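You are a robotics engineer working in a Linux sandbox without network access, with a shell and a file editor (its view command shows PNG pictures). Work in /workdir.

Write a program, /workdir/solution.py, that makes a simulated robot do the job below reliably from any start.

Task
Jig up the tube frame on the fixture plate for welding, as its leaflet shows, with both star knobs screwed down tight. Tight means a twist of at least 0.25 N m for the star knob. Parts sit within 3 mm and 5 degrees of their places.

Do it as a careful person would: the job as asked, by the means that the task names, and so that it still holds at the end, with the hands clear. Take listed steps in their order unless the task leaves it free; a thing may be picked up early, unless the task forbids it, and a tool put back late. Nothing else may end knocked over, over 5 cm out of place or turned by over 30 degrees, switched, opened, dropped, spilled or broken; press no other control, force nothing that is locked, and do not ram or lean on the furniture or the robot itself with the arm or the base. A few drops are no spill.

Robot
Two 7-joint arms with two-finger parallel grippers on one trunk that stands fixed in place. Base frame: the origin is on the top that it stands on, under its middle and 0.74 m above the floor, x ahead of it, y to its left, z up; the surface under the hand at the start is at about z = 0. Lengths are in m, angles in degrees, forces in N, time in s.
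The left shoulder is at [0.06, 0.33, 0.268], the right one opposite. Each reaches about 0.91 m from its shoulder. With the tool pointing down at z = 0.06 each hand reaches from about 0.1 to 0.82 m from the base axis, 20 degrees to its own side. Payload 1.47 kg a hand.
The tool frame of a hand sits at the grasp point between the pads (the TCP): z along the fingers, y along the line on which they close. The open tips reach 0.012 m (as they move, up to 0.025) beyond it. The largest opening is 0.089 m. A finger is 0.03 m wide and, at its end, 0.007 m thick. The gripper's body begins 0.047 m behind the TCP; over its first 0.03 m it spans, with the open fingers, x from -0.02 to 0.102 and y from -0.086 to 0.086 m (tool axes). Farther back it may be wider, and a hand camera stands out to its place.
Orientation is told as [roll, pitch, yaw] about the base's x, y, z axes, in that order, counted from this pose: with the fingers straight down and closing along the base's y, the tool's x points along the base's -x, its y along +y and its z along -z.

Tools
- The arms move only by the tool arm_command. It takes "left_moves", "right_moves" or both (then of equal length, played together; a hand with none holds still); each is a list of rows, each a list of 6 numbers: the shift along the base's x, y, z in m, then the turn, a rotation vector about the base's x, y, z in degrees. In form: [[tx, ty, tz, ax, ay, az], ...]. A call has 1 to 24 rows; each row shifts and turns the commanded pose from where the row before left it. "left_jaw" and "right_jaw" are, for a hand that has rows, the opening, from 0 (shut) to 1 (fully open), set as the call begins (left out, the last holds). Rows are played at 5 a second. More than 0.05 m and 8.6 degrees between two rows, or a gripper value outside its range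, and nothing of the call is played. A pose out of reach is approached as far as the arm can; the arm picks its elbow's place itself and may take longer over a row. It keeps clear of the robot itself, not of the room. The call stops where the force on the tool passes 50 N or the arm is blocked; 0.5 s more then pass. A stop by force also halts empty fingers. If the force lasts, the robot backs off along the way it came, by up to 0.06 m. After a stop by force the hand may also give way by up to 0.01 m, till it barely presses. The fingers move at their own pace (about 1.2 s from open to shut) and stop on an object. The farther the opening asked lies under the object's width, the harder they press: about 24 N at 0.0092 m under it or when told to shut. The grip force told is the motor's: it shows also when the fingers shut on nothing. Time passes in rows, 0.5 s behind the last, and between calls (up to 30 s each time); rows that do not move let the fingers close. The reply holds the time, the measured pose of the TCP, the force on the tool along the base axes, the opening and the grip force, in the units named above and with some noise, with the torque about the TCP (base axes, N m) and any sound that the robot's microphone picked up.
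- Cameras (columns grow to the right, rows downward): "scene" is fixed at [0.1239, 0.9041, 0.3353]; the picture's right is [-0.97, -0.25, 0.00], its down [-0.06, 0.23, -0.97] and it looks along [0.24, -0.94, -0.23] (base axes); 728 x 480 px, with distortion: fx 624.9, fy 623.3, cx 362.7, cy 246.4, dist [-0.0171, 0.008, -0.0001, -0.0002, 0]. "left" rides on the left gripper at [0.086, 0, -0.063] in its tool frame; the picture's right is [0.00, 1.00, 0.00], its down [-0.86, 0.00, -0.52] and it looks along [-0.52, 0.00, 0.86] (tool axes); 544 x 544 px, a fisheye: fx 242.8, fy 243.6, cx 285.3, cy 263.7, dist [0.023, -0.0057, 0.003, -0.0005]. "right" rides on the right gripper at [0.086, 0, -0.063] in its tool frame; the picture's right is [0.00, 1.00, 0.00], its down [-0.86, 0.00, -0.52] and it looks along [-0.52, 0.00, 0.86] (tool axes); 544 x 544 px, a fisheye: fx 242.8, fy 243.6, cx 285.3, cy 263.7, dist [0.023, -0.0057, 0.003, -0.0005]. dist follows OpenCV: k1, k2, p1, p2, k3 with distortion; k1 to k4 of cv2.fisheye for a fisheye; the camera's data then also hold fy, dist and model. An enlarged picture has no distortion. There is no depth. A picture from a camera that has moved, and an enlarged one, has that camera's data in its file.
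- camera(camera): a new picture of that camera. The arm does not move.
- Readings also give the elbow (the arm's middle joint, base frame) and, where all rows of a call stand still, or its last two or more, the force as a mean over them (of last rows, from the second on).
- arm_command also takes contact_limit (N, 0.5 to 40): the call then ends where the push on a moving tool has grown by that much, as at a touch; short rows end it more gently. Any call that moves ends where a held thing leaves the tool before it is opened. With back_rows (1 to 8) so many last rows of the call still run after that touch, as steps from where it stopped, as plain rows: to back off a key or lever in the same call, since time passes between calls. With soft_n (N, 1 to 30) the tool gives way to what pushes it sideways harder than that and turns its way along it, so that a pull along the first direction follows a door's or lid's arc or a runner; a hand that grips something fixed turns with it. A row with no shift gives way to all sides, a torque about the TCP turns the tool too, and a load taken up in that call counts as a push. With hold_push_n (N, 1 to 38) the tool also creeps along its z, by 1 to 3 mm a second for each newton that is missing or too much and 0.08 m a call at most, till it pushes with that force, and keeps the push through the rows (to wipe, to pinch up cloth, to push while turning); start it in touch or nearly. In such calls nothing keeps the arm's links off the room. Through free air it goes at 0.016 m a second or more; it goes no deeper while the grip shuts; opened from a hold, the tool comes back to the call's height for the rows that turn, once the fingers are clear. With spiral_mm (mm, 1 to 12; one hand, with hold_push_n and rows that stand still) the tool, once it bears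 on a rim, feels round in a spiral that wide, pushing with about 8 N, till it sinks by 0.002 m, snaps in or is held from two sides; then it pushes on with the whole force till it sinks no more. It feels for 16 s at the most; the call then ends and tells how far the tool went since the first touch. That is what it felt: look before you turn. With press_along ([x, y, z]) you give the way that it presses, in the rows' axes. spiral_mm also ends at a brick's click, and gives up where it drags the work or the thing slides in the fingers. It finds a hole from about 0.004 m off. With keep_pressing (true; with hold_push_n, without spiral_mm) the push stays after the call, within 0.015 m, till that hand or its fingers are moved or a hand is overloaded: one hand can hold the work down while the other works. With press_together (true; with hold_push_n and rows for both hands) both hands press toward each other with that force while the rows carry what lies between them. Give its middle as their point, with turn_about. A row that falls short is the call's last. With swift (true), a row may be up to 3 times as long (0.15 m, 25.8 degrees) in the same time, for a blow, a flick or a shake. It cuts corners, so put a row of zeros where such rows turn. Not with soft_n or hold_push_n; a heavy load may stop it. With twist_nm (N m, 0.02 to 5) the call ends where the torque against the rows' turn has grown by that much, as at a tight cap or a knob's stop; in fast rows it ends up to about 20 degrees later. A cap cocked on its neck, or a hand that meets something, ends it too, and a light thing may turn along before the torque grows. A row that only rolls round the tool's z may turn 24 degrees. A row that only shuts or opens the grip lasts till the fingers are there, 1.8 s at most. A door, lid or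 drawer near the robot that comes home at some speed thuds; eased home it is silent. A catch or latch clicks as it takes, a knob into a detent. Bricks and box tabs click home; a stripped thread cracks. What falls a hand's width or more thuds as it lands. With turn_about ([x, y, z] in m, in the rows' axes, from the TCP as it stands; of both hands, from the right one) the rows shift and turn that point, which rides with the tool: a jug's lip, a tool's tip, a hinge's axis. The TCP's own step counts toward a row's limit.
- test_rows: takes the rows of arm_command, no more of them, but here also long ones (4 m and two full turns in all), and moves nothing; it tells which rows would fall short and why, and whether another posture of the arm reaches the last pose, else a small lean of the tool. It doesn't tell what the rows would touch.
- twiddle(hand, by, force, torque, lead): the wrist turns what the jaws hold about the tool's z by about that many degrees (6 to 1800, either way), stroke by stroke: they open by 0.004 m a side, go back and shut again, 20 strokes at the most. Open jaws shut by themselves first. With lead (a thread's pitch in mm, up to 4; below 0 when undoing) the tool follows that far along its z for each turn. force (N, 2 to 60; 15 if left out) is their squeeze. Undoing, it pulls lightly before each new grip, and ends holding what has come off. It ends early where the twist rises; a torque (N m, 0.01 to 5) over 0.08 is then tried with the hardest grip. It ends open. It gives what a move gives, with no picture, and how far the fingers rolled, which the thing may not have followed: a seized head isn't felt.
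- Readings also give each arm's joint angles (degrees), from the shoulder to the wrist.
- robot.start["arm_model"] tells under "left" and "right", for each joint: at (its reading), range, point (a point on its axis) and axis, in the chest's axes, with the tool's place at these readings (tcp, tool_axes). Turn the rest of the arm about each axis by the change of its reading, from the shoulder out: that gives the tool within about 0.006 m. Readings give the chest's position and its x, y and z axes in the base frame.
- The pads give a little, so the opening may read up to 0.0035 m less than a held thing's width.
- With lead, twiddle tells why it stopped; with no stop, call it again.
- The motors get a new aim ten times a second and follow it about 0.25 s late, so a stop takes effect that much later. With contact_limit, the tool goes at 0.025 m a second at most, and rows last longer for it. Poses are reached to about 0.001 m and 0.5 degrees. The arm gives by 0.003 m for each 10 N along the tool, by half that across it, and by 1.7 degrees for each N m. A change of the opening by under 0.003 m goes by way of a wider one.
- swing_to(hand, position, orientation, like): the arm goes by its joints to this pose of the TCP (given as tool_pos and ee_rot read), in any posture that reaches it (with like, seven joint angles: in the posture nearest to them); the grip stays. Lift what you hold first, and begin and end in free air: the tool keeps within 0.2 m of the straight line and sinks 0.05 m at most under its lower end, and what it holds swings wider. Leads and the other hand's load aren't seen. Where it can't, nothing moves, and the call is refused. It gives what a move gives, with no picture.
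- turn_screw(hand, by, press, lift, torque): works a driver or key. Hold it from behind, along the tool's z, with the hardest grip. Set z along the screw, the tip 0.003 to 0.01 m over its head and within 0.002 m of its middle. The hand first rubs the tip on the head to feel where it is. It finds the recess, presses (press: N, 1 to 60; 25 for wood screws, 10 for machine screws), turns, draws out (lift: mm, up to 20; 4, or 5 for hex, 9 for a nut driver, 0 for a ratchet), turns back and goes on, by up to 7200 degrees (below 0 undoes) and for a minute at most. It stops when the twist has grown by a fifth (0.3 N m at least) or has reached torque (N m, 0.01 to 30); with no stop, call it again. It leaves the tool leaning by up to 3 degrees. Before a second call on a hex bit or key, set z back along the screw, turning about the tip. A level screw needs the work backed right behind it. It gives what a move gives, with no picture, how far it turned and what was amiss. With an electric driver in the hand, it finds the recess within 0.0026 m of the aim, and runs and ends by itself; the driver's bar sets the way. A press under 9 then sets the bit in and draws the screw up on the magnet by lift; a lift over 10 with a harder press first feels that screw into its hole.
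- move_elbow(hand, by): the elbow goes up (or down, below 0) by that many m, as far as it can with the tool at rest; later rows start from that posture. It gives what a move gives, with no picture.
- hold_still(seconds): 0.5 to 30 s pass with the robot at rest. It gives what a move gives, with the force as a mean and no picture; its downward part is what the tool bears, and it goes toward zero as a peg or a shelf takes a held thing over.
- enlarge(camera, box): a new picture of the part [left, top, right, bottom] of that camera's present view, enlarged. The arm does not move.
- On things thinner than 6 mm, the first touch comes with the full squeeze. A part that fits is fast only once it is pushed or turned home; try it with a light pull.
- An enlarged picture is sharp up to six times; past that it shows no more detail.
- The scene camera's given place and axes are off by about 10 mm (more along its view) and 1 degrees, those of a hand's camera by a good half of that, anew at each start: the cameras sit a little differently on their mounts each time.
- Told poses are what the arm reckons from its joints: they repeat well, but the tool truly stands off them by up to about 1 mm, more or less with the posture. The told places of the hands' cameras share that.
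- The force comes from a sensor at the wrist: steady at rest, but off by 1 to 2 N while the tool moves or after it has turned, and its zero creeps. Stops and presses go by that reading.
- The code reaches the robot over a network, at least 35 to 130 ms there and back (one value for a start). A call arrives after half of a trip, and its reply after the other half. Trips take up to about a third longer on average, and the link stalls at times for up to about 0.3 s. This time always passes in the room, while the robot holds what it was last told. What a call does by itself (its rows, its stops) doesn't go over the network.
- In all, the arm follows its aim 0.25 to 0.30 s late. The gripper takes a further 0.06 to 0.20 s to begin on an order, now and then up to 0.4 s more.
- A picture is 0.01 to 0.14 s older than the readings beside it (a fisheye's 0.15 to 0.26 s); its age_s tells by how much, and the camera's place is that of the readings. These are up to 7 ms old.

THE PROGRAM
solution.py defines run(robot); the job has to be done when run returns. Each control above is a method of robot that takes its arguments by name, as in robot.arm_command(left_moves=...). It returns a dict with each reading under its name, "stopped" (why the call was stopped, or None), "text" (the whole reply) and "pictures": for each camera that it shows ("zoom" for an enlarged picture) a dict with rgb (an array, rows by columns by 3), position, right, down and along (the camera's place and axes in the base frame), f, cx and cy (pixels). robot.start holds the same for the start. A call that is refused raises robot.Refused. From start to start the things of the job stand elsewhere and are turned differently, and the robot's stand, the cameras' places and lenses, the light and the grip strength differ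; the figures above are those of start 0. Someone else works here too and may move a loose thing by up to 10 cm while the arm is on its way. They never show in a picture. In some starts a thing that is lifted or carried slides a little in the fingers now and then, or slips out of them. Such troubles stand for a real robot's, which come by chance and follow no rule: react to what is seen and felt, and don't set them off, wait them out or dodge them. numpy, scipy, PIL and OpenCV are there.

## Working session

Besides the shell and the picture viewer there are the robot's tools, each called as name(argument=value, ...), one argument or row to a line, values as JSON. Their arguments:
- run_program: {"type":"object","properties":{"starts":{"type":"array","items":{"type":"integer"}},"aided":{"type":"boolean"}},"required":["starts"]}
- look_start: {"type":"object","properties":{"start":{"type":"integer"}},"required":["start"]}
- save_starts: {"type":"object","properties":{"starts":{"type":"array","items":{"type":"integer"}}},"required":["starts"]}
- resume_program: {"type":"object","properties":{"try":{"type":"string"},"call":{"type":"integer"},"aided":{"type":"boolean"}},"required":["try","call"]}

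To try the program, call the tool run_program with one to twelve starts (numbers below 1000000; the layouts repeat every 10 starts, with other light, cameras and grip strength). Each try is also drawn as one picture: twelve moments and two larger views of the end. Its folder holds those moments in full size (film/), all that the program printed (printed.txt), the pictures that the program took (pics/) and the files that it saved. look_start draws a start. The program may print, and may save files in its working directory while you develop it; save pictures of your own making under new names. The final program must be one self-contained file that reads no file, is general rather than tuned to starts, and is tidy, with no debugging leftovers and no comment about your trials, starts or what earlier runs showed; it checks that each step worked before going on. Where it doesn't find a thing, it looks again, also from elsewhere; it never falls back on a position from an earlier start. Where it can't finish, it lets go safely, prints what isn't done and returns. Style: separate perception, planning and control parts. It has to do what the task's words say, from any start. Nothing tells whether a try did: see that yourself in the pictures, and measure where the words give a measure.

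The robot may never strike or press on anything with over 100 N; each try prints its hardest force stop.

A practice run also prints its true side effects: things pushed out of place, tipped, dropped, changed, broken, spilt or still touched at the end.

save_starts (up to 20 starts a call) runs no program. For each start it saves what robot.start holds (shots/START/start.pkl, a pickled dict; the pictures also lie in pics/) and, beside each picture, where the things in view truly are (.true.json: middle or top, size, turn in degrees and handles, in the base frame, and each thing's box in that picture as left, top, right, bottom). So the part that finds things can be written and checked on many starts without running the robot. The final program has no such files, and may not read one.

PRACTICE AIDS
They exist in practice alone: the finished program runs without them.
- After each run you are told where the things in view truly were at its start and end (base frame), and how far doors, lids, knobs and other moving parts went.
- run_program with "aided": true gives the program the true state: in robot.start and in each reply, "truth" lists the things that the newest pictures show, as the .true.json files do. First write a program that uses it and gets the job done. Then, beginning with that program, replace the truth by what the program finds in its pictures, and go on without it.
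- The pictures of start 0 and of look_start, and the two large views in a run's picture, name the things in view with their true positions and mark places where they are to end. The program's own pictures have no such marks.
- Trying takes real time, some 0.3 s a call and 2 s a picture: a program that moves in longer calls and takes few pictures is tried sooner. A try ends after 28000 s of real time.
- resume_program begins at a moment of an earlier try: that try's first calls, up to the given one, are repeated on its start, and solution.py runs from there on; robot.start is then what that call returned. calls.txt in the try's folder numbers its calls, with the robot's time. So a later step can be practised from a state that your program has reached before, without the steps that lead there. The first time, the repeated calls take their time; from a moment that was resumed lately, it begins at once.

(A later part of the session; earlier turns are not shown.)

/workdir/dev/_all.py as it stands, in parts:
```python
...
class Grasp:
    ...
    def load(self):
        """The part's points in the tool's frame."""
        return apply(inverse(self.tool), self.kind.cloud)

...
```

```bash
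cd /workdir && cat src/b_perception.py
```

```text
# ======================================================================================
# Perception
# ======================================================================================

LENS_HALF_ANGLE = 63.0


def camera_pose(picture):
    axes = np.array([picture["right"], picture["down"], picture["along"]], float).T
    pose = np.eye(4)
    pose[:3, :3] = Rotation.from_matrix(axes).as_matrix()
    pose[:3, 3] = picture["position"]
    return pose


def to_pixels(lens, points):
    """Project points given in the camera's frame."""
    x, y, z = points[..., 0], points[..., 1], points[..., 2]
    if lens.get("model") == "fisheye":
        off_axis = np.hypot(x, y) + 1e-12
        angle = np.arctan2(off_axis, z)
        scale = angle * np.polyval([*lens["dist"][::-1], 1.0], angle ** 2) / off_axis
    else:
        scale = 1 / np.maximum(z, 1e-6)
    return np.stack([lens["cx"] - 0.5 + lens["f"] * scale * x,
                     lens["cy"] - 0.5 + lens.get("fy", lens["f"]) * scale * y], -1)


class View:
    """A picture from a hand's camera, with the camera's place and the boxes that screen its view."""

    def __init__(self, picture, camera, tool, opening):
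        self.lens = {key: value for key, value in picture.items() if key != "rgb"}
        self.image = np.asarray(picture["rgb"], np.float32)
        self.camera = camera
        self.screens = [(tool, box) for box in hand_boxes(opening)]
        smooth = cv2.GaussianBlur(self.image, (0, 0), 0.8)
        slopes = np.linalg.norm(np.gradient(smooth, axis=0), axis=2)[self.image.max(2) > 25]
        self.faint_edge = max(2.0, 2.5 * float(np.percentile(slopes, 40)))

    def behind(self, screens):
        """The same view, known to be screened by more boxes."""
        view = copy.copy(self)
        view.screens = self.screens + screens
        return view

    def project(self, points):
        return to_pixels(self.lens, apply(inverse(self.camera), points))

    def colours(self, pixels):
        pixels = pixels.astype(np.float32)
        return cv2.remap(self.image, pixels[..., 0], pixels[..., 1], cv2.INTER_CUBIC,
                         borderMode=cv2.BORDER_REPLICATE)

    def shows(self, points):
        """Which points lie in the picture and not behind a screen."""
        local = apply(inverse(self.camera), points)
        pixels = to_pixels(self.lens, local)
        rows, columns = self.image.shape[:2]
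        inside = np.all((pixels > 3) & (pixels < [columns - 4, rows - 4]), axis=-1)
        inside &= local[..., 2] > np.linalg.norm(local, axis=-1) * np.cos(np.radians(LENS_HALF_ANGLE))
        for pose, (low, high) in self.screens:
            eye = (self.camera[:3, 3] - pose[:3, 3]) @ pose[:3, :3]
            per_ray = 1 / ((points - self.camera[:3, 3]) @ pose[:3, :3] + 1e-12)
            a, b = (low - 0.001 - eye) * per_ray, (high + 0.001 - eye) * per_ray
            enter, leave = np.minimum(a, b).max(-1), np.maximum(a, b).min(-1)
            inside &= ~((enter < leave) & (enter < 1) & (leave > 0))
        return inside

    def from_above(self, centre, reach, z, cell):
        """The level plane at z as a map (rows along y, columns along x): points, colours, validity."""
        steps = np.arange(-round(reach / cell), round(reach / cell) + 1) * cell
        x, y = np.meshgrid(centre[0] + steps, centre[1] + steps)
        points = np.stack([x, y, np.full_like(x, z)], -1)
        coarse = self.shows(points[::3, ::3]).astype(np.uint8)
        valid = cv2.resize(cv2.erode(coarse, np.ones((3, 3))), x.shape, interpolation=cv2.INTER_NEAREST)
        return points, self.colours(self.project(points)), valid > 0

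    def pixels_per_metre(self, point):
        return self.lens["f"] / np.linalg.norm(point - self.camera[:3, 3])


def facing_edges(view, edges, pose):
    """The edge samples that a model turns toward the camera."""
    to_eye = apply(inverse(pose), view.camera[:3, 3]) - edges["point"]
    facing = np.einsum("nfk,nk->fn", edges["faces"], to_eye) / np.linalg.norm(to_eye, axis=1)
    return edges[np.where(edges["smooth"], facing.prod(0) < 0, facing.max(0) > 0.2)]


def measure_edges(view, edges, pose, window):
    """Find the picture's edge near each visible edge sample, within `window` pixels.

    Returns the samples, the pixels found, the edges' normals and their strengths.
    """
    edges = facing_edges(view, edges, pose)
    edges = edges[view.shows(apply(pose, edges["point"]))]
    points = apply(pose, edges["point"])
    if not len(points):
        return edges, np.zeros((0, 2)), np.zeros((0, 2)), np.zeros(0)
    pixels = view.project(points)
    along = view.project(points + 1e-4 * edges["tangent"] @ pose[:3, :3].T) - pixels
    along /= np.linalg.norm(along, axis=1, keepdims=True) + 1e-12
    across = along[:, ::-1] * [1, -1]
    offsets = np.arange(-np.ceil(window) - 2, np.ceil(window) + 2.1, 0.5)
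    line = pixels[:, None] + offsets[:, None] * across[:, None]
    profile = sum(view.colours(line + shift * along[:, None]) for shift in (-1, 0, 1)) / 3
    profile = cv2.GaussianBlur(profile, (7, 1), 1.2, borderType=cv2.BORDER_REPLICATE)
    slope = np.linalg.norm(np.gradient(profile, 0.5, axis=1), axis=2)
    before, here, after = slope[:, :-2], slope[:, 1:-1], slope[:, 2:]
    offsets = offsets[1:-1]
    merit = np.sqrt(here) * np.exp(-(offsets / window) ** 2) * ((here >= before) & (here >= after))
    best = (np.arange(len(points)), merit.argmax(1))
    bend = np.minimum(before[best] - 2 * here[best] + after[best], -1e-6)
    offset = offsets[best[1]] + 0.5 * np.clip((before[best] - after[best]) / (2 * bend), -1, 1)
    return edges, pixels + offset[:, None] * across, across, here[best] * (merit[best] > 0)


@dataclass
class Fit:
    pose: np.ndarray
    support: float = 0.0  # mean share of each side that the pictures bear out
    weakest: float = 0.0  # that share for the worst side
    sides: float = 0.0    # share of the sides that are in view
    views: int = 0        # pictures that bear most of it out
    relief: float = 0.0   # for a stray: how well the views agree on edges of its own there

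    @property
    def sound(self):
        return self.support > 0.8 and self.weakest > 0.45 and self.sides > 0.65

    @property
    def merit(self):
        return (self.support + 0.3 * self.weakest) * min(1.0, self.sides + 0.25)


def fit_edges(views, edges, pose, freedom, slack=0.003, tolerance=0.0003):
    """Move a model from `pose`, at most about `slack` off, onto the pictures' edges.

    `freedom` is the spread allowed in each of the model's own shifts (m) and turns (degrees).
    """
    spread = np.r_[freedom[:3], np.radians(freedom[3:])]
    step = np.zeros(6)

    def misses(step, found):
        moved = pose @ small_pose(step * spread)
        return np.concatenate([np.sum((view.project(apply(moved, samples["point"])) - pixels) * normals, 1)
                               for view, (samples, pixels, normals, _) in zip(views, found)])

    for narrowing in (1.0, 0.7, 0.45, 0.25, 0.1, 0.0, 0.0):
        moved = pose @ small_pose(step * spread)
        scales = [view.pixels_per_metre(moved[:3, 3]) for view in views]
        floors = [max(1.0, tolerance * scale) for scale in scales]
        windows = [max(1.8 * floor, narrowing * slack * scale) for floor, scale in zip(floors, scales)]
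        found = [measure_edges(view, edges, moved, window) for view, window in zip(views, windows)]
        counts = [len(each[0]) for each in found]
        sides = np.concatenate([each[0]["side"] for each in found])
        if np.sum(sides >= 0) < 8:
            return Fit(moved)
        clear = np.concatenate([each[3] / view.faint_edge for view, each in zip(views, found)])
        trust = np.clip(clear / 2, 0, 1) ** 2 * np.where(sides < 0, 0.3, 1.0)
        soft = np.repeat(windows, counts) / 3.5
        miss = misses(step, found)
        slopes = np.stack([(misses(step + 1e-3 * unit, found) - miss) / 1e-3 for unit in np.eye(6)], 1)
        change = np.zeros(6)
        for _ in range(4):
            weight = trust / (soft ** 2 + (miss + slopes @ change) ** 2)
            change = np.linalg.solve(slopes.T * weight @ slopes + np.eye(6), -slopes.T @ (weight * miss) - step)
        step = step + change
    borne_out = (np.abs(miss + slopes @ change) < np.repeat(floors, counts)) & (clear > 1)
    needed = edges["side"][edges["side"] >= 0]
    all_sides = np.flatnonzero(np.bincount(needed) > 2)
    shares = [borne_out[sides == side].mean() for side in all_sides if np.sum(sides == side) > 2] or [0.0]
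    owners = np.repeat(np.arange(len(views)), counts)
    agreeing = sum(np.sum(borne_out & (owners == k) & (sides >= 0)) > 0.5 * np.sum((edges["side"] >= 0) & ~edges["smooth"])
                   for k in range(len(views)))
    return Fit(pose @ small_pose(step * spread), np.mean(shares), min(shares), len(shares) / len(all_sides), agreeing)


def refit(views, edges, pose, freedom, tries=16):
    """Like fit_edges, but from other starts as well where the first leaves doubt."""
    best, chance = fit_edges(views, edges, pose, freedom), np.random.default_rng(0)
    for _ in range(tries):
        if best.support > 0.94:
            break
        step = chance.normal(size=6) * np.r_[freedom[:3], np.radians(freedom[3:])]
        fit = fit_edges(views, edges, pose @ small_pose(step), freedom)
        if fit.support * fit.sides > best.support * best.sides + 0.03:
            best = fit
    return best


def is_colour(name, colours):
    if " or " in name:
        return np.any([is_colour(each, colours) for each in name.split(" or ")], axis=0)
    red, green, blue = np.moveaxis(colours, -1, 0) + 1
    if name == "steel":
        return (blue > 0.78 * red) & (blue > 70) & (green < 1.25 * red)
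    if name == "red":
        return green < 0.55 * red
    if name == "yellow":
        return (np.minimum(red, green) - blue > 0.44 * np.maximum(red, green)) & (green > 60)
    if name == "paper":
        return (blue > 0.74 * np.maximum(red, green)) & (green > 90)
    return (blue > 0.75 * red) & (green < 1.2 * red) & (green < 100)


def edge_directions(colours):
    """Maps of the cosine and sine of twice the direction across edges; faint edges count nearly as strong ones."""
    along_y, along_x = np.gradient(cv2.GaussianBlur(colours, (0, 0), 0.7), axis=(0, 1))
    xx, yy, xy = np.sum(along_x ** 2, 2), np.sum(along_y ** 2, 2), np.sum(along_x * along_y, 2)
    return [part / (xx + yy + 16) for part in (xx - yy, 2 * xy)]


def match_outlines(view, outlines, colour, yaws, centre, reach, z, cell, most):
    """Level poses at which the outlines run along edges and enclose the colour, best first."""
    points, colours, valid = view.from_above(centre, reach, z, cell)
    maps = [cv2.GaussianBlur(each * valid, (0, 0), 0.7) for each in edge_directions(colours)]
    maps.append(np.float32(is_colour(colour, colours) & valid))
    spots, normals, sides = (np.concatenate(part) for part in zip(*(walk_outline(o, 1.5 * cell) for o in outlines)))
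    weights = np.bincount(sides)[sides] ** -0.6
    weights /= weights.sum()
    inner = (spots - 0.003 * normals)[::2]
    margin, size = int(np.linalg.norm(spots, axis=1).max() / cell) + 3, len(valid)
    maps = [np.pad(each, margin) for each in maps]

    def gather(image, places, factors):
        total = np.zeros((size, size), np.float32)
        for (i, j), factor in zip(np.rint(places / cell).astype(int) + margin, factors):
            cv2.scaleAdd(image[j:j + size, i:i + size], factor, total, dst=total)
        return total

    best, best_yaw = np.zeros((size, size), np.float32), np.zeros((size, size))
    for yaw in yaws:
        turn = make_pose(yaw=yaw)[:2, :2].T
        twice = 2 * (np.arctan2(normals[:, 1], normals[:, 0]) + np.radians(yaw))
        score = gather(maps[0], spots @ turn, weights * np.cos(twice))
        score += gather(maps[1], spots @ turn, weights * np.sin(twice))
        score *= gather(maps[2], inner @ turn, np.full(len(inner), 1 / len(inner)))
        best_yaw[score > best] = yaw
        best = np.maximum(best, score)
    poses = []
    while len(poses) < most and best.max() > 0.25:
        j, i = np.unravel_index(best.argmax(), best.shape)
        poses.append(make_pose(*points[j, i], yaw=best_yaw[j, i]))
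        covered = np.float32(0.7 * spots @ poses[-1][:2, :2].T / cell + [i, j])
        cv2.fillConvexPoly(best, np.rint(cv2.convexHull(covered)).astype(np.int32), 0)
    return poses


def yellow_discs(view, centre, reach, z, cell):
    """Round yellow patches on the level plane at z: (middle, radius)."""
    points, colours, valid = view.from_above(centre, reach, z, cell)
    patches = cv2.findContours(np.uint8(is_colour("yellow", colours) & valid), cv2.RETR_EXTERNAL, cv2.CHAIN_APPROX_NONE)
    for patch in patches[0]:
        (i, j), radius = cv2.minEnclosingCircle(patch)
        if cv2.contourArea(patch) > 0.6 * np.pi * radius ** 2:
            yield points[0, 0] + [i * cell, j * cell, 0], radius * cell


def find_plate(view):
    """The plate's pose in one picture, by its rings and holes, or None."""
    discs = yellow_discs(view, view.camera[:2, 3], 0.5, PLATE_HEIGHT, 0.0015)
    seen = np.array([complex(*middle[:2]) for middle, radius in discs if abs(radius - RING_RADIUS) < 0.004])
    rings, matches = RINGS @ [1, 1j], []
    for (a, b), (p, q) in itertools.product(itertools.permutations(seen, 2), itertools.combinations(rings, 2)):
        turn = (b - a) / (q - p)
        if abs(abs(turn) - 1) < 0.12 and turn.real > 0:
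            gaps = np.abs(a + turn * (rings[:, None] - p) - seen).min(1)
            matches.append((np.minimum(gaps, 0.015).sum(), a - turn * p, turn))
    for _, middle, turn in sorted(matches, key=lambda match: match[0])[:6]:
        pose = make_pose(middle.real, middle.imag, PLATE_HEIGHT, yaw=np.angle(turn, deg=True))
        pose = along_sight(view, pose, view.camera[2, 3] + (PLATE_HEIGHT - view.camera[2, 3]) / abs(turn))
        for slack in (0.006, 0.003):
            fit = fit_edges([view], PLATE_EDGES, pose, (0.02, 0.02, 0.02, 3, 3, 5), slack)
            pose = fit.pose
        if fit.support > 0.6 and fit.views:
            return pose
    return None


def calibrate(views, plates):
    """From several views of the plate: the camera's true pose in its told one, and the plate's."""
    holes = [apply(plate, HOLES) for plate in plates]
    shown = [view.shows(points) for view, points in zip(views, holes)]
    pixels = [view.project(points[keep]) for view, points, keep in zip(views, holes, shown)]

    def misses(guess):
        error, plate = small_pose(guess[:6]), make_pose(*guess[6:9], yaw=np.degrees(guess[9]))
        return np.concatenate([
            (to_pixels(view.lens, apply(inverse(view.camera @ error) @ plate, HOLES[keep])) - seen).ravel()
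            for view, keep, seen in zip(views, shown, pixels)])

    guess = np.r_[np.zeros(6), plates[0][:3, 3], np.radians(yaw_of(plates[0]))]
    result = least_squares(misses, guess, x_scale=0.001)
    plate = make_pose(*result.x[6:9], yaw=np.degrees(result.x[9]))
    return small_pose(result.x[:6]), plate


def find_leaflet_feet(views, plate):
    """Rows of (x, y): where the free table beyond the plate ends at the foot of a leaflet."""
    ends = []
    for view in views:
        points, colours, valid = view.from_above(plate[:2, 3], 0.6, 0.0, 0.005)
        beyond = np.abs(points[0, :, 0] - plate[0, 3] - 0.27) < 0.13
        paper = cv2.morphologyEx(np.uint8(is_colour("paper", colours)), cv2.MORPH_OPEN, np.ones((5, 1))) > 0
        free = np.cumprod((valid & ~paper)[:, beyond], axis=1).sum(1)
        ends.append(points[0, beyond, 0][0] + 0.005 * (free - 1))
    return np.c_[minimum_filter1d(np.max(ends, axis=0), 5), points[:, 0, 1]]


def has_colour(view, kind, pose):
    """Whether the top face at this pose has the kind's colour."""
    points, normals, _ = walk_outline(kind.face, 0.003)
    points = apply(pose, np.c_[points - 0.003 * normals, np.zeros(len(points))])
    points = points[view.shows(points)]
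    return len(points) > 0 and is_colour(kind.colour, view.colours(view.project(points)[None])).mean() > 0.6


# Freedoms of a fit: shifts along, then turns about, the thing's own axes.
ANY_HEIGHT = (0.01, 0.01, 0.01, 0.01, 0.01, 10)
AT_REST = (0.003, 0.003, 0.0003, 0.01, 0.01, 2)
IN_HAND = (0.004, 0.001, 0.002, 0.3, 2, 0.5)
SEATED = (0.002, 0.002, 0.001, 1, 1, 2)
ANY_WAY = (0.01, 0.01, 0.01, 15, 15, 15)
NEARLY_KNOWN = (0.001, 0.001, 0.001, 1, 1, 1)
RECKONING = (0.001, 0.001, 0.001, 0.2, 0.2, 0.2)


def along_sight(view, pose, z):
    """The pose moved along the camera's line of sight to the height z."""
    eye, moved = view.camera[:3, 3], pose.copy()
    moved[:3, 3] = eye + (pose[:3, 3] - eye) * (z - eye[2]) / (pose[2, 3] - eye[2])
    return moved


def propose_parts(view, kind, centre, reach, z, most):
    """Rough poses of upright parts of a kind with their tops near the height z."""
    cell = 0.003 if kind.radius > 0.05 else 0.0015
    yaws = np.arange(0, 360 / kind.turns, np.degrees(1.5 * cell / kind.radius)) if kind.turns else [0.0]
    return match_outlines(view, [kind.face], kind.colour, yaws, centre, reach, z, cell, most)


def find_upright_pins(views, centre, reach):
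    """Pins by their yellow caps, where two views agree on a cap's place and size."""
    rays = [(number, view.camera[:3, 3], middle - view.camera[:3, 3], radius) for number, view in enumerate(views)
            for middle, radius in yellow_discs(view, centre, reach, 0.05, 0.001) if 0.005 < radius < 0.011]
    caps = []
    for (a, eye_a, ray_a, size_a), (b, eye_b, ray_b, size_b) in itertools.combinations(rays, 2):
        spans = np.linalg.lstsq(np.c_[ray_a, -ray_b], eye_b - eye_a, rcond=None)[0]
        ends = np.array([eye_a + spans[0] * ray_a, eye_b + spans[1] * ray_b])
        sized = np.all(np.abs(spans * [size_a, size_b] - 0.0073) < 0.0015)
        if a != b and sized and np.linalg.norm(ends[0] - ends[1]) < 0.002 and 0.04 < ends[0, 2] < 0.085:
            caps.append(ends.mean(0))
    found = []
    while caps:
        same = np.linalg.norm(np.array(caps) - caps[0], axis=1) < 0.008
        found.append(Fit(make_pose(*np.mean(np.array(caps)[same], axis=0)), 1.0, 1.0, 1.0, 2))
        caps = [cap for cap, taken in zip(caps, same) if not taken]
    return found


def find_parts(views, kind, centre, reach, floor):
    """Upright parts of a kind within `reach` of `centre`; two views or more fix their heights."""
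    if kind is PIN:
        return find_upright_pins(views, centre, reach)
    found = []
    for view in views:
        for rough in propose_parts(view, kind, centre, reach, floor + kind.height, 8):
            if any(np.linalg.norm(along_sight(view, rough, f.pose[2, 3])[:2, 3] - f.pose[:2, 3]) < 0.012 for f in found):
                continue
            edges = kind.edges_at(rough)
            first = fit_edges([view], edges, rough, ANY_HEIGHT, 0.004)
            if first.support < 0.7:
                continue
            for shift in (0, 0.006, -0.006, 0.012, -0.012):
                fit = fit_edges(views, edges, along_sight(view, first.pose, rough[2, 3] + shift), ANY_HEIGHT)
                if fit.sound and fit.views > 1 and has_colour(view, kind, fit.pose):
                    found.append(fit)
                    break
    return found


def distinct(parts_and_fits):
    """Of findings that share a spot, keep the best."""
    kept = []
    for part, _ in sorted(parts_and_fits, key=lambda pair: -pair[1].support - pair[1].weakest):
        if not any(other.holds(part.pose[:3, 3]) for other in kept):
            kept.append(part)
    return kept


class Relief:
    """A block of space over the table, with the edges (by direction) and colours that views agree on."""
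    DIRECTIONS = 12
    TOP = 0.108
    SCALE = 250

    def __init__(self, views, colour, centre, reach, cell, known_edges, is_taken):
        self.step = np.array([cell, cell, 1.5 * cell])
        count = round(reach / cell)
        self.origin = np.r_[centre[:2] - count * cell, 0.0]
        self.shape = (int(self.TOP / self.step[2]) + 1, 2 * count + 1, 2 * count + 1)
        seen, cosine, sine, coloured = np.moveaxis(sum(self.sweep(view, colour, known_edges) for view in views), -1, 0)
        weight = self.SCALE / np.maximum(seen, 2)
        coloured[is_taken(self.origin + self.step * np.moveaxis(np.indices(self.shape)[::-1], 0, -1))] = -2
        self.colour = np.int16(weight * coloured).ravel()
        self.edges = [np.int16(weight * (x * cosine + y * sine)).ravel() for x, y in circle(1, self.DIRECTIONS)]

    def sweep(self, view, colour, known_edges):
        """One view's share: its maps, less the edges of known things, drawn along its rays through the block."""
        eye, cell, z = view.camera[:3, 3], self.step[0] / 2, 0.03
        reach = cell * (self.shape[1] - 1)
        points, colours, valid = view.from_above(self.origin[:2] + reach, 1.3 * reach + 0.02, z, cell)
        fresh = np.ones(valid.shape, np.float32)
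        for edges, pose in known_edges:
            edges = facing_edges(view, edges, pose)
            rays = apply(pose, edges["point"][:, None] + edges["tangent"][:, None] * [[-0.002], [0.002]]) - eye
            lines = (eye + rays * (z - eye[2]) / rays[..., 2:] - points[0, 0])[..., :2] / cell
            cv2.polylines(fresh, np.rint(lines).astype(np.int32), False, 0.0, 3)
        maps = [cv2.GaussianBlur(-fresh * each, (0, 0), 1.5) for each in edge_directions(colours)]
        maps = np.float32(np.dstack([valid, *maps, is_colour(colour, colours)]) * valid[..., None])
        levels = []
        for height in np.arange(self.shape[0]) * self.step[2]:
            scale = (eye[2] - z) / (eye[2] - height)
            corner = (eye + scale * (self.origin - eye) - points[0, 0])[:2] / cell
            levels.append(cv2.warpAffine(maps, np.c_[2 * scale * np.eye(2), corner], self.shape[1:],
                                         flags=cv2.WARP_INVERSE_MAP | cv2.INTER_LINEAR))
        return np.array(levels)

    @staticmethod
    def template(kind, pose):
        """Samples of the edges that show of a part this way up; a lying cylinder shows by its shading."""
        edges, shaded = kind.edges_at(pose), kind.edges[kind.edges["smooth"] & (abs(pose[2, 2]) < 0.8)]
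        edges = np.concatenate([edges[(edges["side"] >= 0) & ~edges["smooth"]], shaded[shaded["faces"][:, 0] @ pose[2, :3] > 0]])
        shares = np.cumsum(np.bincount(edges["side"])[edges["side"]] ** -0.5)
        return edges[np.searchsorted(shares, np.linspace(0.01, 0.99, 48) * shares[-1])]

    def cells(self, offsets):
        return np.rint(offsets / self.step).astype(int) @ [1, self.shape[1], self.shape[1] ** 2]

    def volumes_for(self, edges, pose):
        along = edges["tangent"] @ pose[:2, :3].T @ [1, 1j]
        return [self.edges[k] for k in np.rint(np.angle(along) / np.pi * self.DIRECTIONS).astype(int) % self.DIRECTIONS]

    def score(self, kind, pose):
        edges = self.template(kind, pose)
        cells = np.clip(self.cells(apply(pose, edges["point"]) - self.origin), 0, len(self.colour) - 1)
        return np.mean([volume[cell] for volume, cell in zip(self.volumes_for(edges, pose), cells)]) / self.SCALE

    def matches(self, kind, lie, most):
        """The best places and turns about the vertical for a part that lies one way up: (score, pose)."""
        edges, cloud = self.template(kind, lie), apply(lie, kind.cloud - kind.middle)
        lie = make_pose(z=-cloud[:, 2].min()) @ lie @ make_pose(*-kind.middle)
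        levels, rows = self.shape[0] - int(np.ptp(cloud[:, 2]) / self.step[2]) - 2, self.shape[1]
        margin = int(np.linalg.norm(cloud[:, :2], axis=1).max() / self.step[0]) + 2
        first = margin * (rows + 1)
        best, best_yaw = np.zeros((2, max(levels, 1) * rows * rows - 2 * first), np.float32)

        def gather(volumes, points):
            total = np.zeros(len(best), np.int16)
            for volume, start in zip(volumes, first + self.cells(points)):
                total += volume[start:start + len(best)]
            return total / np.float32(self.SCALE * len(points))

        period = 360 if abs(lie[2, 2]) < 0.999 else 360 / (kind.turns or 360)
        for yaw in np.arange(0, period * (levels > 0), np.degrees(1.5 / margin)):
            pose = make_pose(yaw=yaw) @ lie
            coloured = gather(itertools.repeat(self.colour), apply(pose, kind.core[::len(kind.core) // 8]))
            score = gather(self.volumes_for(edges, pose), apply(pose, edges["point"]))
            score *= np.maximum(0.2 + 0.8 * coloured, 0)
            np.putmask(best_yaw, score > best, yaw)
            np.maximum(best, score, out=best)
        best, best_yaw = (np.pad(each, first).reshape(-1, rows, rows)[:, margin:-margin, margin:-margin]
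                          for each in (best, best_yaw))
        found, apart = [], int(0.012 / self.step[0])
        while len(found) < most and best.max() > 0:
            k, j, i = peak = np.unravel_index(best.argmax(), best.shape)
            spot = self.origin + self.step * [i + margin, j + margin, k]
            found.append((best[peak], make_pose(*spot, yaw=best_yaw[peak]) @ lie))
            best[:, max(0, j - apart):j + apart + 1, max(0, i - apart):i + apart + 1] = 0
        return found


def lies(kind):
    """The ways up in which a part may come to rest, level or leaning."""
    if kind.is_long:
        rolls = range(0 if kind is BAR else -90, 91, 30)
        return [make_pose(roll=roll, pitch=pitch) for roll in rolls for pitch in (0, 6, 12, 18, 25)]
    if kind is GUSSET:
        return [make_pose(roll=roll, pitch=pitch) for roll in range(-90, 91, 18) for pitch in (0, 12, 24, 38, 52)]
    return [make_pose(roll=roll) @ make_pose(yaw=spin) for roll in range(0, 181 if kind.shank else 91, 15)
            for spin in ((0, 17, 34) if kind is KNOB and roll % 180 else (0,))]


def look_alikes(kind, pose):
    """Poses that are easily mistaken for the given one."""
    turns = [make_pose(roll=roll, yaw=yaw) for roll in range(0, 360, 90 if kind in TUBES else 180) for yaw in (0, 180)]
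    turns += [make_pose(yaw=yaw) for yaw in (13, 26, 39) if kind is KNOB]
    return [pose @ make_pose(*kind.middle) @ turn @ make_pose(*-kind.middle) for turn in turns]


def colour_share(views, kind, pose):
    """How much of a part at this pose has its kind's colour."""
    points = apply(pose, kind.core)
    shown = [view.shows(points) for view in views]
    coloured = [is_colour(kind.colour, view.colours(view.project(points)[None]))[0] for view in views]
    return np.sum(np.logical_and(shown, coloured)) / max(1, np.sum(shown))


def find_strays(views, kind, centre, reach, bench, hints):
    """Fits of parts of a kind that are new to the bench and may lie any way up near `centre`, best first."""
    cell = float(np.clip(kind.radius / 12, 0.002, 0.004))
    relief = Relief(views, kind.colour, centre, reach + kind.span + 3 * cell, cell, bench.known_edges(), bench.is_taken)
    matches = sorted((match for lie in lies(kind) for match in relief.matches(kind, lie, 10)), key=lambda match: -match[0])
    views = [view.behind([(bench.plate, PLATE_BOX)]) for view in views]

    def refine(poses):
        fits = (fit_edges(views, kind.edges_at(pose), pose, ANY_WAY, 0.004, 0.0005) for pose in poses)
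        fits = (fit_edges(views, kind.edges_at(fit.pose), fit.pose, ANY_WAY, 0.002, 0.0005) for fit in fits if fit.support > 0.5)
        return [replace(fit, relief=relief.score(kind, fit.pose)) for fit in fits
                if fit.sides > 0.6 and colour_share(views, kind, fit.pose) > 0.3
                and bench.is_new(Part(kind, fit.pose)) and bench.bears(Part(kind, fit.pose))]

    def best_apart(fits):
        kept = []
        for fit in sorted(fits, key=lambda fit: -fit.merit - fit.relief):
            if not any(Part(kind, other.pose).holds(apply(fit.pose, kind.middle), 0.008) for other in kept):
                kept.append(fit)
        return kept

    fits = best_apart(refine([*hints, *(pose for _, pose in matches[:150 if reach > 0.05 else 60])]))[:5]
    return best_apart(fits + refine(pose for fit in fits for pose in look_alikes(kind, fit.pose)))


def fit_in_hand(views, kind, expected, tool):
    """A held part's pose; it may have slid or turned between the pads."""
    edges = kind.edges_at(np.eye(4))
    best = fit_edges(views, edges, expected, IN_HAND)
    pads = tool @ make_pose(z=finger_reach(kind.width) - 0.008)
    for turn, out, across in itertools.product((0, 3, -3, 6, -6, 10, -10, 15, -15), (0, 0.004), (0, 0.004, -0.004, 0.009, -0.009)):
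        if best.support > 0.95:
            break
        fit = fit_edges(views, edges, pads @ make_pose(across, 0, out, pitch=turn) @ inverse(pads) @ expected, IN_HAND)
        if fit.merit > best.merit + 0.02:
            best = fit
    return best
```

```bash
cd /workdir && ls runs/021_start32/pics | sed -n 1,400p | tr '\n' ' ' | cut -c1-3000; cat dev/seek.py; cat src/z_dev.py
```

```text
000_left.json 000_left.png 000_right.json 000_right.png 000_scene.json 000_scene.png 003_left.json 003_left.png 006_left.json 006_left.png 008_left.json 008_left.png 011_left.json 011_left.png 015_left.json 015_left.png 017_left.json 017_left.png 020_left.json 020_left.png 022_left.json 022_left.png 026_right.json 026_right.png 029_right.json 029_right.png 031_right.json 031_right.png 034_right.json 034_right.png 038_right.json 038_right.png 040_right.json 040_right.png 043_right.json 043_right.png 045_right.json 045_right.png 049_zoom.json 049_zoom.png 059_right.json 059_right.png 060_zoom.json 060_zoom.png 070_zoom.json 070_zoom.png 073_zoom.json 073_zoom.png 083_right.json 083_right.png 084_zoom.json 084_zoom.png 093_zoom.json 093_zoom.png 097_zoom.json 097_zoom.png 1000_right.json 1000_right.png 1003_right.json 1003_right.png 1006_right.json 1006_right.png 1009_right.json 1009_right.png 1012_right.json 1012_right.png 1015_zoom.json 1015_zoom.png 1018_zoom.json 1018_zoom.png 1021_zoom.json 1021_zoom.png 1024_zoom.json 1024_zoom.png 1030_right.json 1030_right.png 1034_right.json 1034_right.png 1037_right.json 1037_right.png 1040_right.json 1040_right.png 1043_right.json 1043_right.png 1046_right.json 1046_right.png 1049_zoom.json 1049_zoom.png 1052_zoom.json 1052_zoom.png 1055_zoom.json 1055_zoom.png 1058_zoom.json 1058_zoom.png 1062_zoom.json 1062_zoom.png 107_right.json 107_right.png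 1084_left.json 1084_left.png 1087_left.json 1087_left.png 108_zoom.json 108_zoom.png 1090_left.json 1090_left.png 1095_left.json 1095_left.png 1098_left.json 1098_left.png 1101_left.json 1101_left.png 1104_left.json 1104_left.png 1107_left.json 1107_left.png 1110_left.json 1110_left.png 1113_left.json 1113_left.png 1116_zoom.json 1116_zoom.png 1119_zoom.json 1119_zoom.png 1122_zoom.json 1122_zoom.png 1125_zoom.json 1125_zoom.png 1128_zoom.json 1128_zoom.png 1133_zoom.json 1133_zoom.png 1141_left.json 1141_left.png 1142_zoom.json 1142_zoom.png 1154_left.json 1154_left.png 1155_zoom.json 1155_zoom.png 1167_left.json 1167_left.png 1168_zoom.json 1168_zoom.png 117_zoom.json 117_zoom.png 1192_right.json 1192_right.png 1195_right.json 1195_right.png 1198_right.json 1198_right.png 1201_right.json 1201_right.png 1204_right.json 1204_right.png 1207_right.json 1207_right.png 120_zoom.json 120_zoom.png 1210_right.json 1210_right.png 1213_right.json 1213_right.png 1216_zoom.json 1216_zoom.png 1219_zoom.json 1219_zoom.png 1222_zoom.json 1222_zoom.png 1225_zoom.json 1225_zoom.png 1228_zoom.json 1228_zoom.png 1231_zoom.json 1231_zoom.png 1240_right.json 1240_right.png 1241_zoom.json 1241_zoom.png 1254_right.json 1254_right.png 1255_zoom.json 1255_zoom.png 1267_right.json 1267_right.png 1268_zoom.json 1268_zoom.png 1289_right.json 1289_right.png 1292_right.json 1292_right.png 1295_right.json 1295_right.png 1298_right.json 1298_right.png 129_right.json 129_right.png 1301_right.json 1301_right.png 1304_right.json 1304_right.png 1308_zoom.json 1308_zoom.png 130_zoom.json 130_zoom.p
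exec(open('/workdir/dev/common.py').read())
def M(kind, ft): return np.round(1e3*apply(ft.pose,kind.middle)).astype(int).tolist(), round(tilt_of(ft.pose)), 'm%.2f r%.2f'%(ft.merit,ft.relief)
def bench_from(st):
    b = Bench(st["plate"]); b.fixed = np.float64(st["fixed"])
    if "feet" in st: b.leaflet_feet = st["feet"]
    else:
        f=b.fixed[(abs(b.fixed[:,2]-0.003)<1e-5)&(b.fixed[:,0]>0.3)]; b.leaflet_feet=f[:,:2]-[0.002,0]
    b.loose = [Part(BY[n], p) for n, p in st["loose"]]; b.seated = {b.places[i]: Part(b.places[i].kind, p) for i, p in st["seated"]}
    return b
def load_seek(f):
    d=pickle.load(open(f,'rb'))
    d['views']=[View(dict(lens,rgb=cv2.imdecode(png,1)),cam,tool,0.0887) for lens,png,cam,tool in d['views']]
    d['kind']=BY[d['kind']]; d['bench']=bench_from(d['bench']); return d
def true_of(d):
    kind,b=d['kind'],d['bench']
    m=sorted((t for t in d['truth'] if t["name"] == kind.name and not any(p.kind is kind and p.holds(np.array(t["centre"]), 0.006) for p in b.parts())),key=lambda t: np.linalg.norm(np.array(t["centre"][:2]) - d['spot'][:2]))
    return [(np.round(1e3*np.array(t["centre"])).astype(int).tolist(), t["tilt"]) for t in m[:2]]
if __name__=='__main__':
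  for f in sys.argv[1:]:
    d=load_seek(f); t=time.time(); kind,b=d['kind'],d['bench']
    if len(d['views'])<2: continue
    close=d['hint'] is not None
    fits=find_strays(d['views'],kind,d['spot'],0.02 if close else 0.16,b,[d['hint']] if close else [p.pose for p in b.open_places(kind)])
    print(f[-8:-4],kind.name[-6:],'close' if close else np.round(d['spot'][:2],2),true_of(d),[M(kind,x) for x in fits[:3]],round(time.time()-t),flush=True)


import base64, pickle, time, traceback
STATE = None
INJECT = None
CAP, MINUTES = 1500, 55
LOG = open("log.txt", "a")
def log(*a):
    print(ROBOT.n, round(ROBOT.t), *[x for x in a if x is not None], file=LOG, flush=True)
def P(pose):
    return np.round(pose[:3,3]*1e3,2).tolist(), round(float(yaw_of(pose)),2), round(float(tilt_of(pose)),2)
def F(ft): return (*P(ft.pose),'sup %.2f weak %.2f sides %.2f views %d'%(ft.support,ft.weakest,ft.sides,ft.views))
def M(kind, ft): return np.round(1e3*apply(ft.pose,kind.middle)).astype(int).tolist(), round(tilt_of(ft.pose)), 'm%.2f r%.2f'%(ft.merit,ft.relief)
def S(s): return np.round(np.r_[s[:3]*1e3,s[3:]],1).tolist()
class Counting:
    def __init__(s, robot):
        s.robot, s.start, s.Refused, s.n, s.t, s.truth = robot, robot.start, robot.Refused, 0, 0, []
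        s.cap, s.end = CAP, time.time() + MINUTES * 60
    def __getattr__(s, name):
        def call(**k):
            s.n += 1
            if s.n > s.cap or time.time() > s.end: raise SystemExit("CAP")
            r = getattr(s.robot, name)(**k)
            s.t = r.get("t", s.t); s.truth = r.get("truth", s.truth)
            extra = [l for l in r["text"].split("\n") if not l.startswith(("left_", "right_", "chest", "t:", "truth", "left joints", "right joints", "stopped in", "stops so far")) and l]
            if extra and name in ("arm_command", "twiddle"): log("TEXT", name, extra)
            return r
        return call
def bench_state(b):
    return dict(feet=b.leaflet_feet, plate=b.plate, fixed=np.float32(b.fixed), loose=[(p.kind.name, p.pose) for p in b.loose],
                seated=[(b.places.index(pl), p.pose) for pl, p in b.seated.items()], last_seen={k.name: v for k, v in b.last_seen.items()})
def bench_from(st):
    by = {k.name: k for k in KINDS}; b = Bench(st["plate"]); b.fixed = np.float64(st["fixed"]); b.leaflet_feet = st.get("feet", b.leaflet_feet)
    b.loose = [Part(by[n], p) for n, p in st["loose"]]; b.seated = {b.places[i]: Part(b.places[i].kind, p) for i, p in st["seated"]}
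    b.last_seen = {by[k]: v for k, v in st["last_seen"].items()}
    return b
def keep(bench, kind, spot, views, hint):
    pickle.dump(dict(bench=bench_state(bench), kind=kind.name, spot=spot, hint=hint, truth=ROBOT.truth,
        views=[(v.lens, cv2.imencode(".png", v.image.astype(np.uint8))[1], v.camera, v.screens[0][0]) for v in views]), open(f"seek_{ROBOT.n:04d}.pkl", "wb"))
    mine = sorted((t for t in ROBOT.truth if t["name"] == kind.name and not any(p.kind is kind and p.holds(np.array(t["centre"]), 0.006) for p in bench.parts())),
                  key=lambda t: np.linalg.norm(np.array(t["centre"][:2]) - spot[:2]))
    return "TRUE " + str([(np.round(1e3*np.array(t["centre"])).astype(int).tolist(), t["tilt"]) for t in mine[:2]])
def dump(job):
    t = job.team
    st = dict(n=ROBOT.n, bench=bench_state(job.bench), busy=t.busy.side, parked=t.parked.side, disturbed=job.disturbed, shunned=job.shunned, drags=job.drags,
              arms={s: (a.frame, a.yaw, a.mount, a.mount_error, {x: y for x, y in a.lens.items() if x != "rgb"}, a.home) for s, a in t.arms.items()})
    pickle.dump(st, open(f"state_{ROBOT.n:04d}.pkl", "wb"))
def restore(robot):
    st = pickle.loads(base64.b64decode(STATE))
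    job = Job.__new__(Job); t = job.team = Team.__new__(Team); t.arms = {}; robot.n = st["n"]
    for s, v in st["arms"].items():
        a = t.arms[s] = Arm.__new__(Arm)
        a.robot, a.side, a.reply, a.load, a.slack = robot, s, robot.start, None, np.zeros(6)
        a.frame, a.yaw, a.mount, a.mount_error, a.lens, a.home = v; a.lens["rgb"] = np.zeros((544, 544, 3))
    t.busy, t.parked = t.arms[st["busy"]], t.arms[st["parked"]]
    job.robot, job.scout, job.shunned, job.drags, job.disturbed = robot, Scout(t), st["shunned"], st["drags"], st["disturbed"]
    job.sweeps = 0; job.scout.bench = bench_from(st["bench"])
    return job
plain_run = run
def run(robot):
    global ROBOT
    ROBOT = robot = Counting(robot)
    try:
        if INJECT: INJECT(robot)
        if not STATE: return plain_run(robot)
        job = restore(robot)
        try: job.fill_all()
        except Mishap as e: log("GAVE UP", e)
        job.finish()
    except (Exception, SystemExit):
        log(traceback.format_exc()); print(traceback.format_exc())
```

```bash
cd /workdir && cat > dev/mont.py <<'EOF'
import pickle,cv2,sys,numpy as np
rows=[]
for f in sys.argv[2:]:
    d=pickle.load(open(f,'rb'))
    ims=[cv2.resize(cv2.imdecode(png,1)[...,::-1],(300,300),interpolation=cv2.INTER_AREA) for lens,png,cam,tool in d['views']][:5]
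    ims+= [np.zeros((300,300,3),np.uint8)]*(5-len(ims))
    rows.append(np.hstack(ims))
cv2.imwrite(sys.argv[1],np.vstack(rows))
EOF
python3 dev/mont.py /tmp/m.png runs/021_start32/seek_0509.pkl runs/021_start32/seek_0606.pkl; sed -n 330,470p runs/021_start32/log.txt | grep -v 'TEXT arm_command \["' | grep -E "STEP|strays|MISHAP|chose|options|SHORT|set down" | cut -c1-200
```

```text
874 1613   strays star knob 5 [([140, -45, 10], 177, 'm1.06 r0.52')]
874 1613   options right 0
874 1613   options left 0
874 1613   options right 20
878 1613   options left 22
884 1645   chose left [140.2, -57.5, 26.9, 5.6, 58.2, 285.8] [129.2, -58.7, 31.9, 0.0, -30.0, 120.0] 1
897 1677   set down [0.2, 0.4, -1.2, 0.2, 0.1, 0.1] True [-0.2  0.1  0.8]
899 1680 STEP 17 star knob 7
918 1700   strays star knob 3 [([121, -44, 19], 90, 'm1.02 r0.39'), ([211, -34, 53], 101, 'm0.71 r0.09'), ([240, -118, 49], 72, 'm0.67 r0.10')]
930 1737   strays star knob 4 [([121, -44, 20], 89, 'm1.11 r0.42')]
930 1737   options right 0
930 1737   options left 0
930 1737   options right 0
930 1737   options left 0
930 1737   options right 0
930 1737   options left 0
930 1737 MISHAP the hands cannot get at the star knob
933 1750 STEP 17 star knob 8
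951 1765   strays star knob 3 [([121, -44, 20], 90, 'm1.07 r0.37'), ([265, -125, 45], 94, 'm0.68 r0.12'), ([211, -24, 51], 84, 'm0.61 r0.10')]
963 1804   strays star knob 4 [([121, -44, 20], 89, 'm1.01 r0.39')]
963 1804   options right 0
963 1804   options left 0
963 1804   options right 0
963 1804   options left 0
963 1804   options right 0
963 1804   options left 0
963 1804 MISHAP the hands cannot get at the star knob
966 1816 STEP 17 star knob 9
984 1830   strays star knob 3 [([118, -46, 18], 93, 'm1.01 r0.33'), ([210, 32, 62], 101, 'm0.75 r0.09'), ([212, -118, 50], 72, 'm0.66 r0.11')]
996 1865   strays star knob 4 [([119, -41, 20], 90, 'm0.97 r0.39')]
996 1865   options right 0
996 1865   options left 0
996 1865   options right 7
997 1865   chose right [127.4, -53.4, 31.8, 2.7, -29.8, -243.1] [131.2, 64.0, 24.9, -0.0, 60.0, -220.0] 0
1010 1902   set down [-1.0, -0.5, 0.4, 0.0, -0.1, -0.2] True [0.3 0.2 0.5]
1012 1905 STEP 17 star knob 10
1014 1909 SHORT [154.6, 16.7, 144.8, 1.9, 57.5, -195.5] [360.0, -384.7, 280.0, 0.0, 0.0, 0.0] [-0.4  0.8  0.1] [ 28.9  65.4  92.1 127.8 -77.9 133.7 168.5]
1014 1909 MISHAP the right arm fell short
1017 1918 STEP 17 star knob 11
1038 1940   strays star knob 3 [([233, -111, 44], 79, 'm0.65 r0.20'), ([218, -80, 69], 109, 'm0.67 r0.13'), ([209, 121, 62], 77, 'm0.69 r0.10')]
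1050 1974   strays star knob 4 [([138, 55, 9], 179, 'm1.17 r0.57'), ([355, 158, 48], 76, 'm0.79 r0.14'), ([279, 4, 56], 81, 'm0.81 r0.07')]
1065 2014   strays star knob 5 [([138, 55, 7], 0, 'm1.11 r0.49')]
1065 2014   options left 78
1066 2014   chose left [136.9, 55.8, 26.1, 0.0, 0.0, 241.0] [325.5, -34.9, 99.1, 0.0, 0.0, 282.9] 0
1115 2127 MISHAP the star knob did not go into its place
1119 2133   set down [0.5, -0.1, -4.5, 0.2, 0.3, -0.1] True [-0.1 -0.2  0.6]
1122 2138 STEP 17 star knob 12
1148 2166   strays star knob 4 [([141, -24, 10], 180, 'm1.21 r0.53'), ([222, -116, 50], 81, 'm0.63 r0.19'), ([252, 135, 60], 53, 'm0.74 r0.03')]
1163 2205   strays star knob 5 [([141, -24, 7], 0, 'm1.10 r0.48')]
1163 2205   options right 71
1164 2205   chose right [140.0, -24.1, 25.9, -0.3, -0.3, -88.2] [326.9, -35.6, 99.1, 0.0, 0.0, 25.8] 0
1213 2320 MISHAP the star knob did not go into its place
1217 2326   set down [-0.2, 0.3, -4.4, -0.0, -0.3, 0.2] True [ 0.2  0.  -0.1]
1220 2331 STEP 17 star knob 13
1238 2345   strays star knob 3 [([139, -45, 10], 180, 'm1.26 r0.53'), ([47, 95, 28], 121, 'm0.68 r0.13'), ([254, -119, 52], 86, 'm0.61 r0.14')]
1253 2383   strays star knob 5 [([139, -44, 10], 177, 'm1.04 r0.52')]
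1253 2383   options right 0
1253 2383   options left 0
1253 2383   options right 20
1257 2383   options left 22
1263 2411   chose left [139.6, -56.1, 26.8, 3.6, 57.6, 282.6] [129.2, -58.7, 31.9, 0.0, -30.0, 120.0] 1
1276 2443   set down [-0.4, 0.1, -1.4, -0.0, -0.2, -0.1] True [0.3 0.2 0.7]
1278 2446 STEP 17 star knob 14
1297 2466   strays star knob 3 [([122, -42, 18], 83, 'm0.91 r0.27'), ([205, 86, 68], 83, 'm0.75 r0.10'), ([209, 37, 53], 92, 'm0.75 r0.09')]
```

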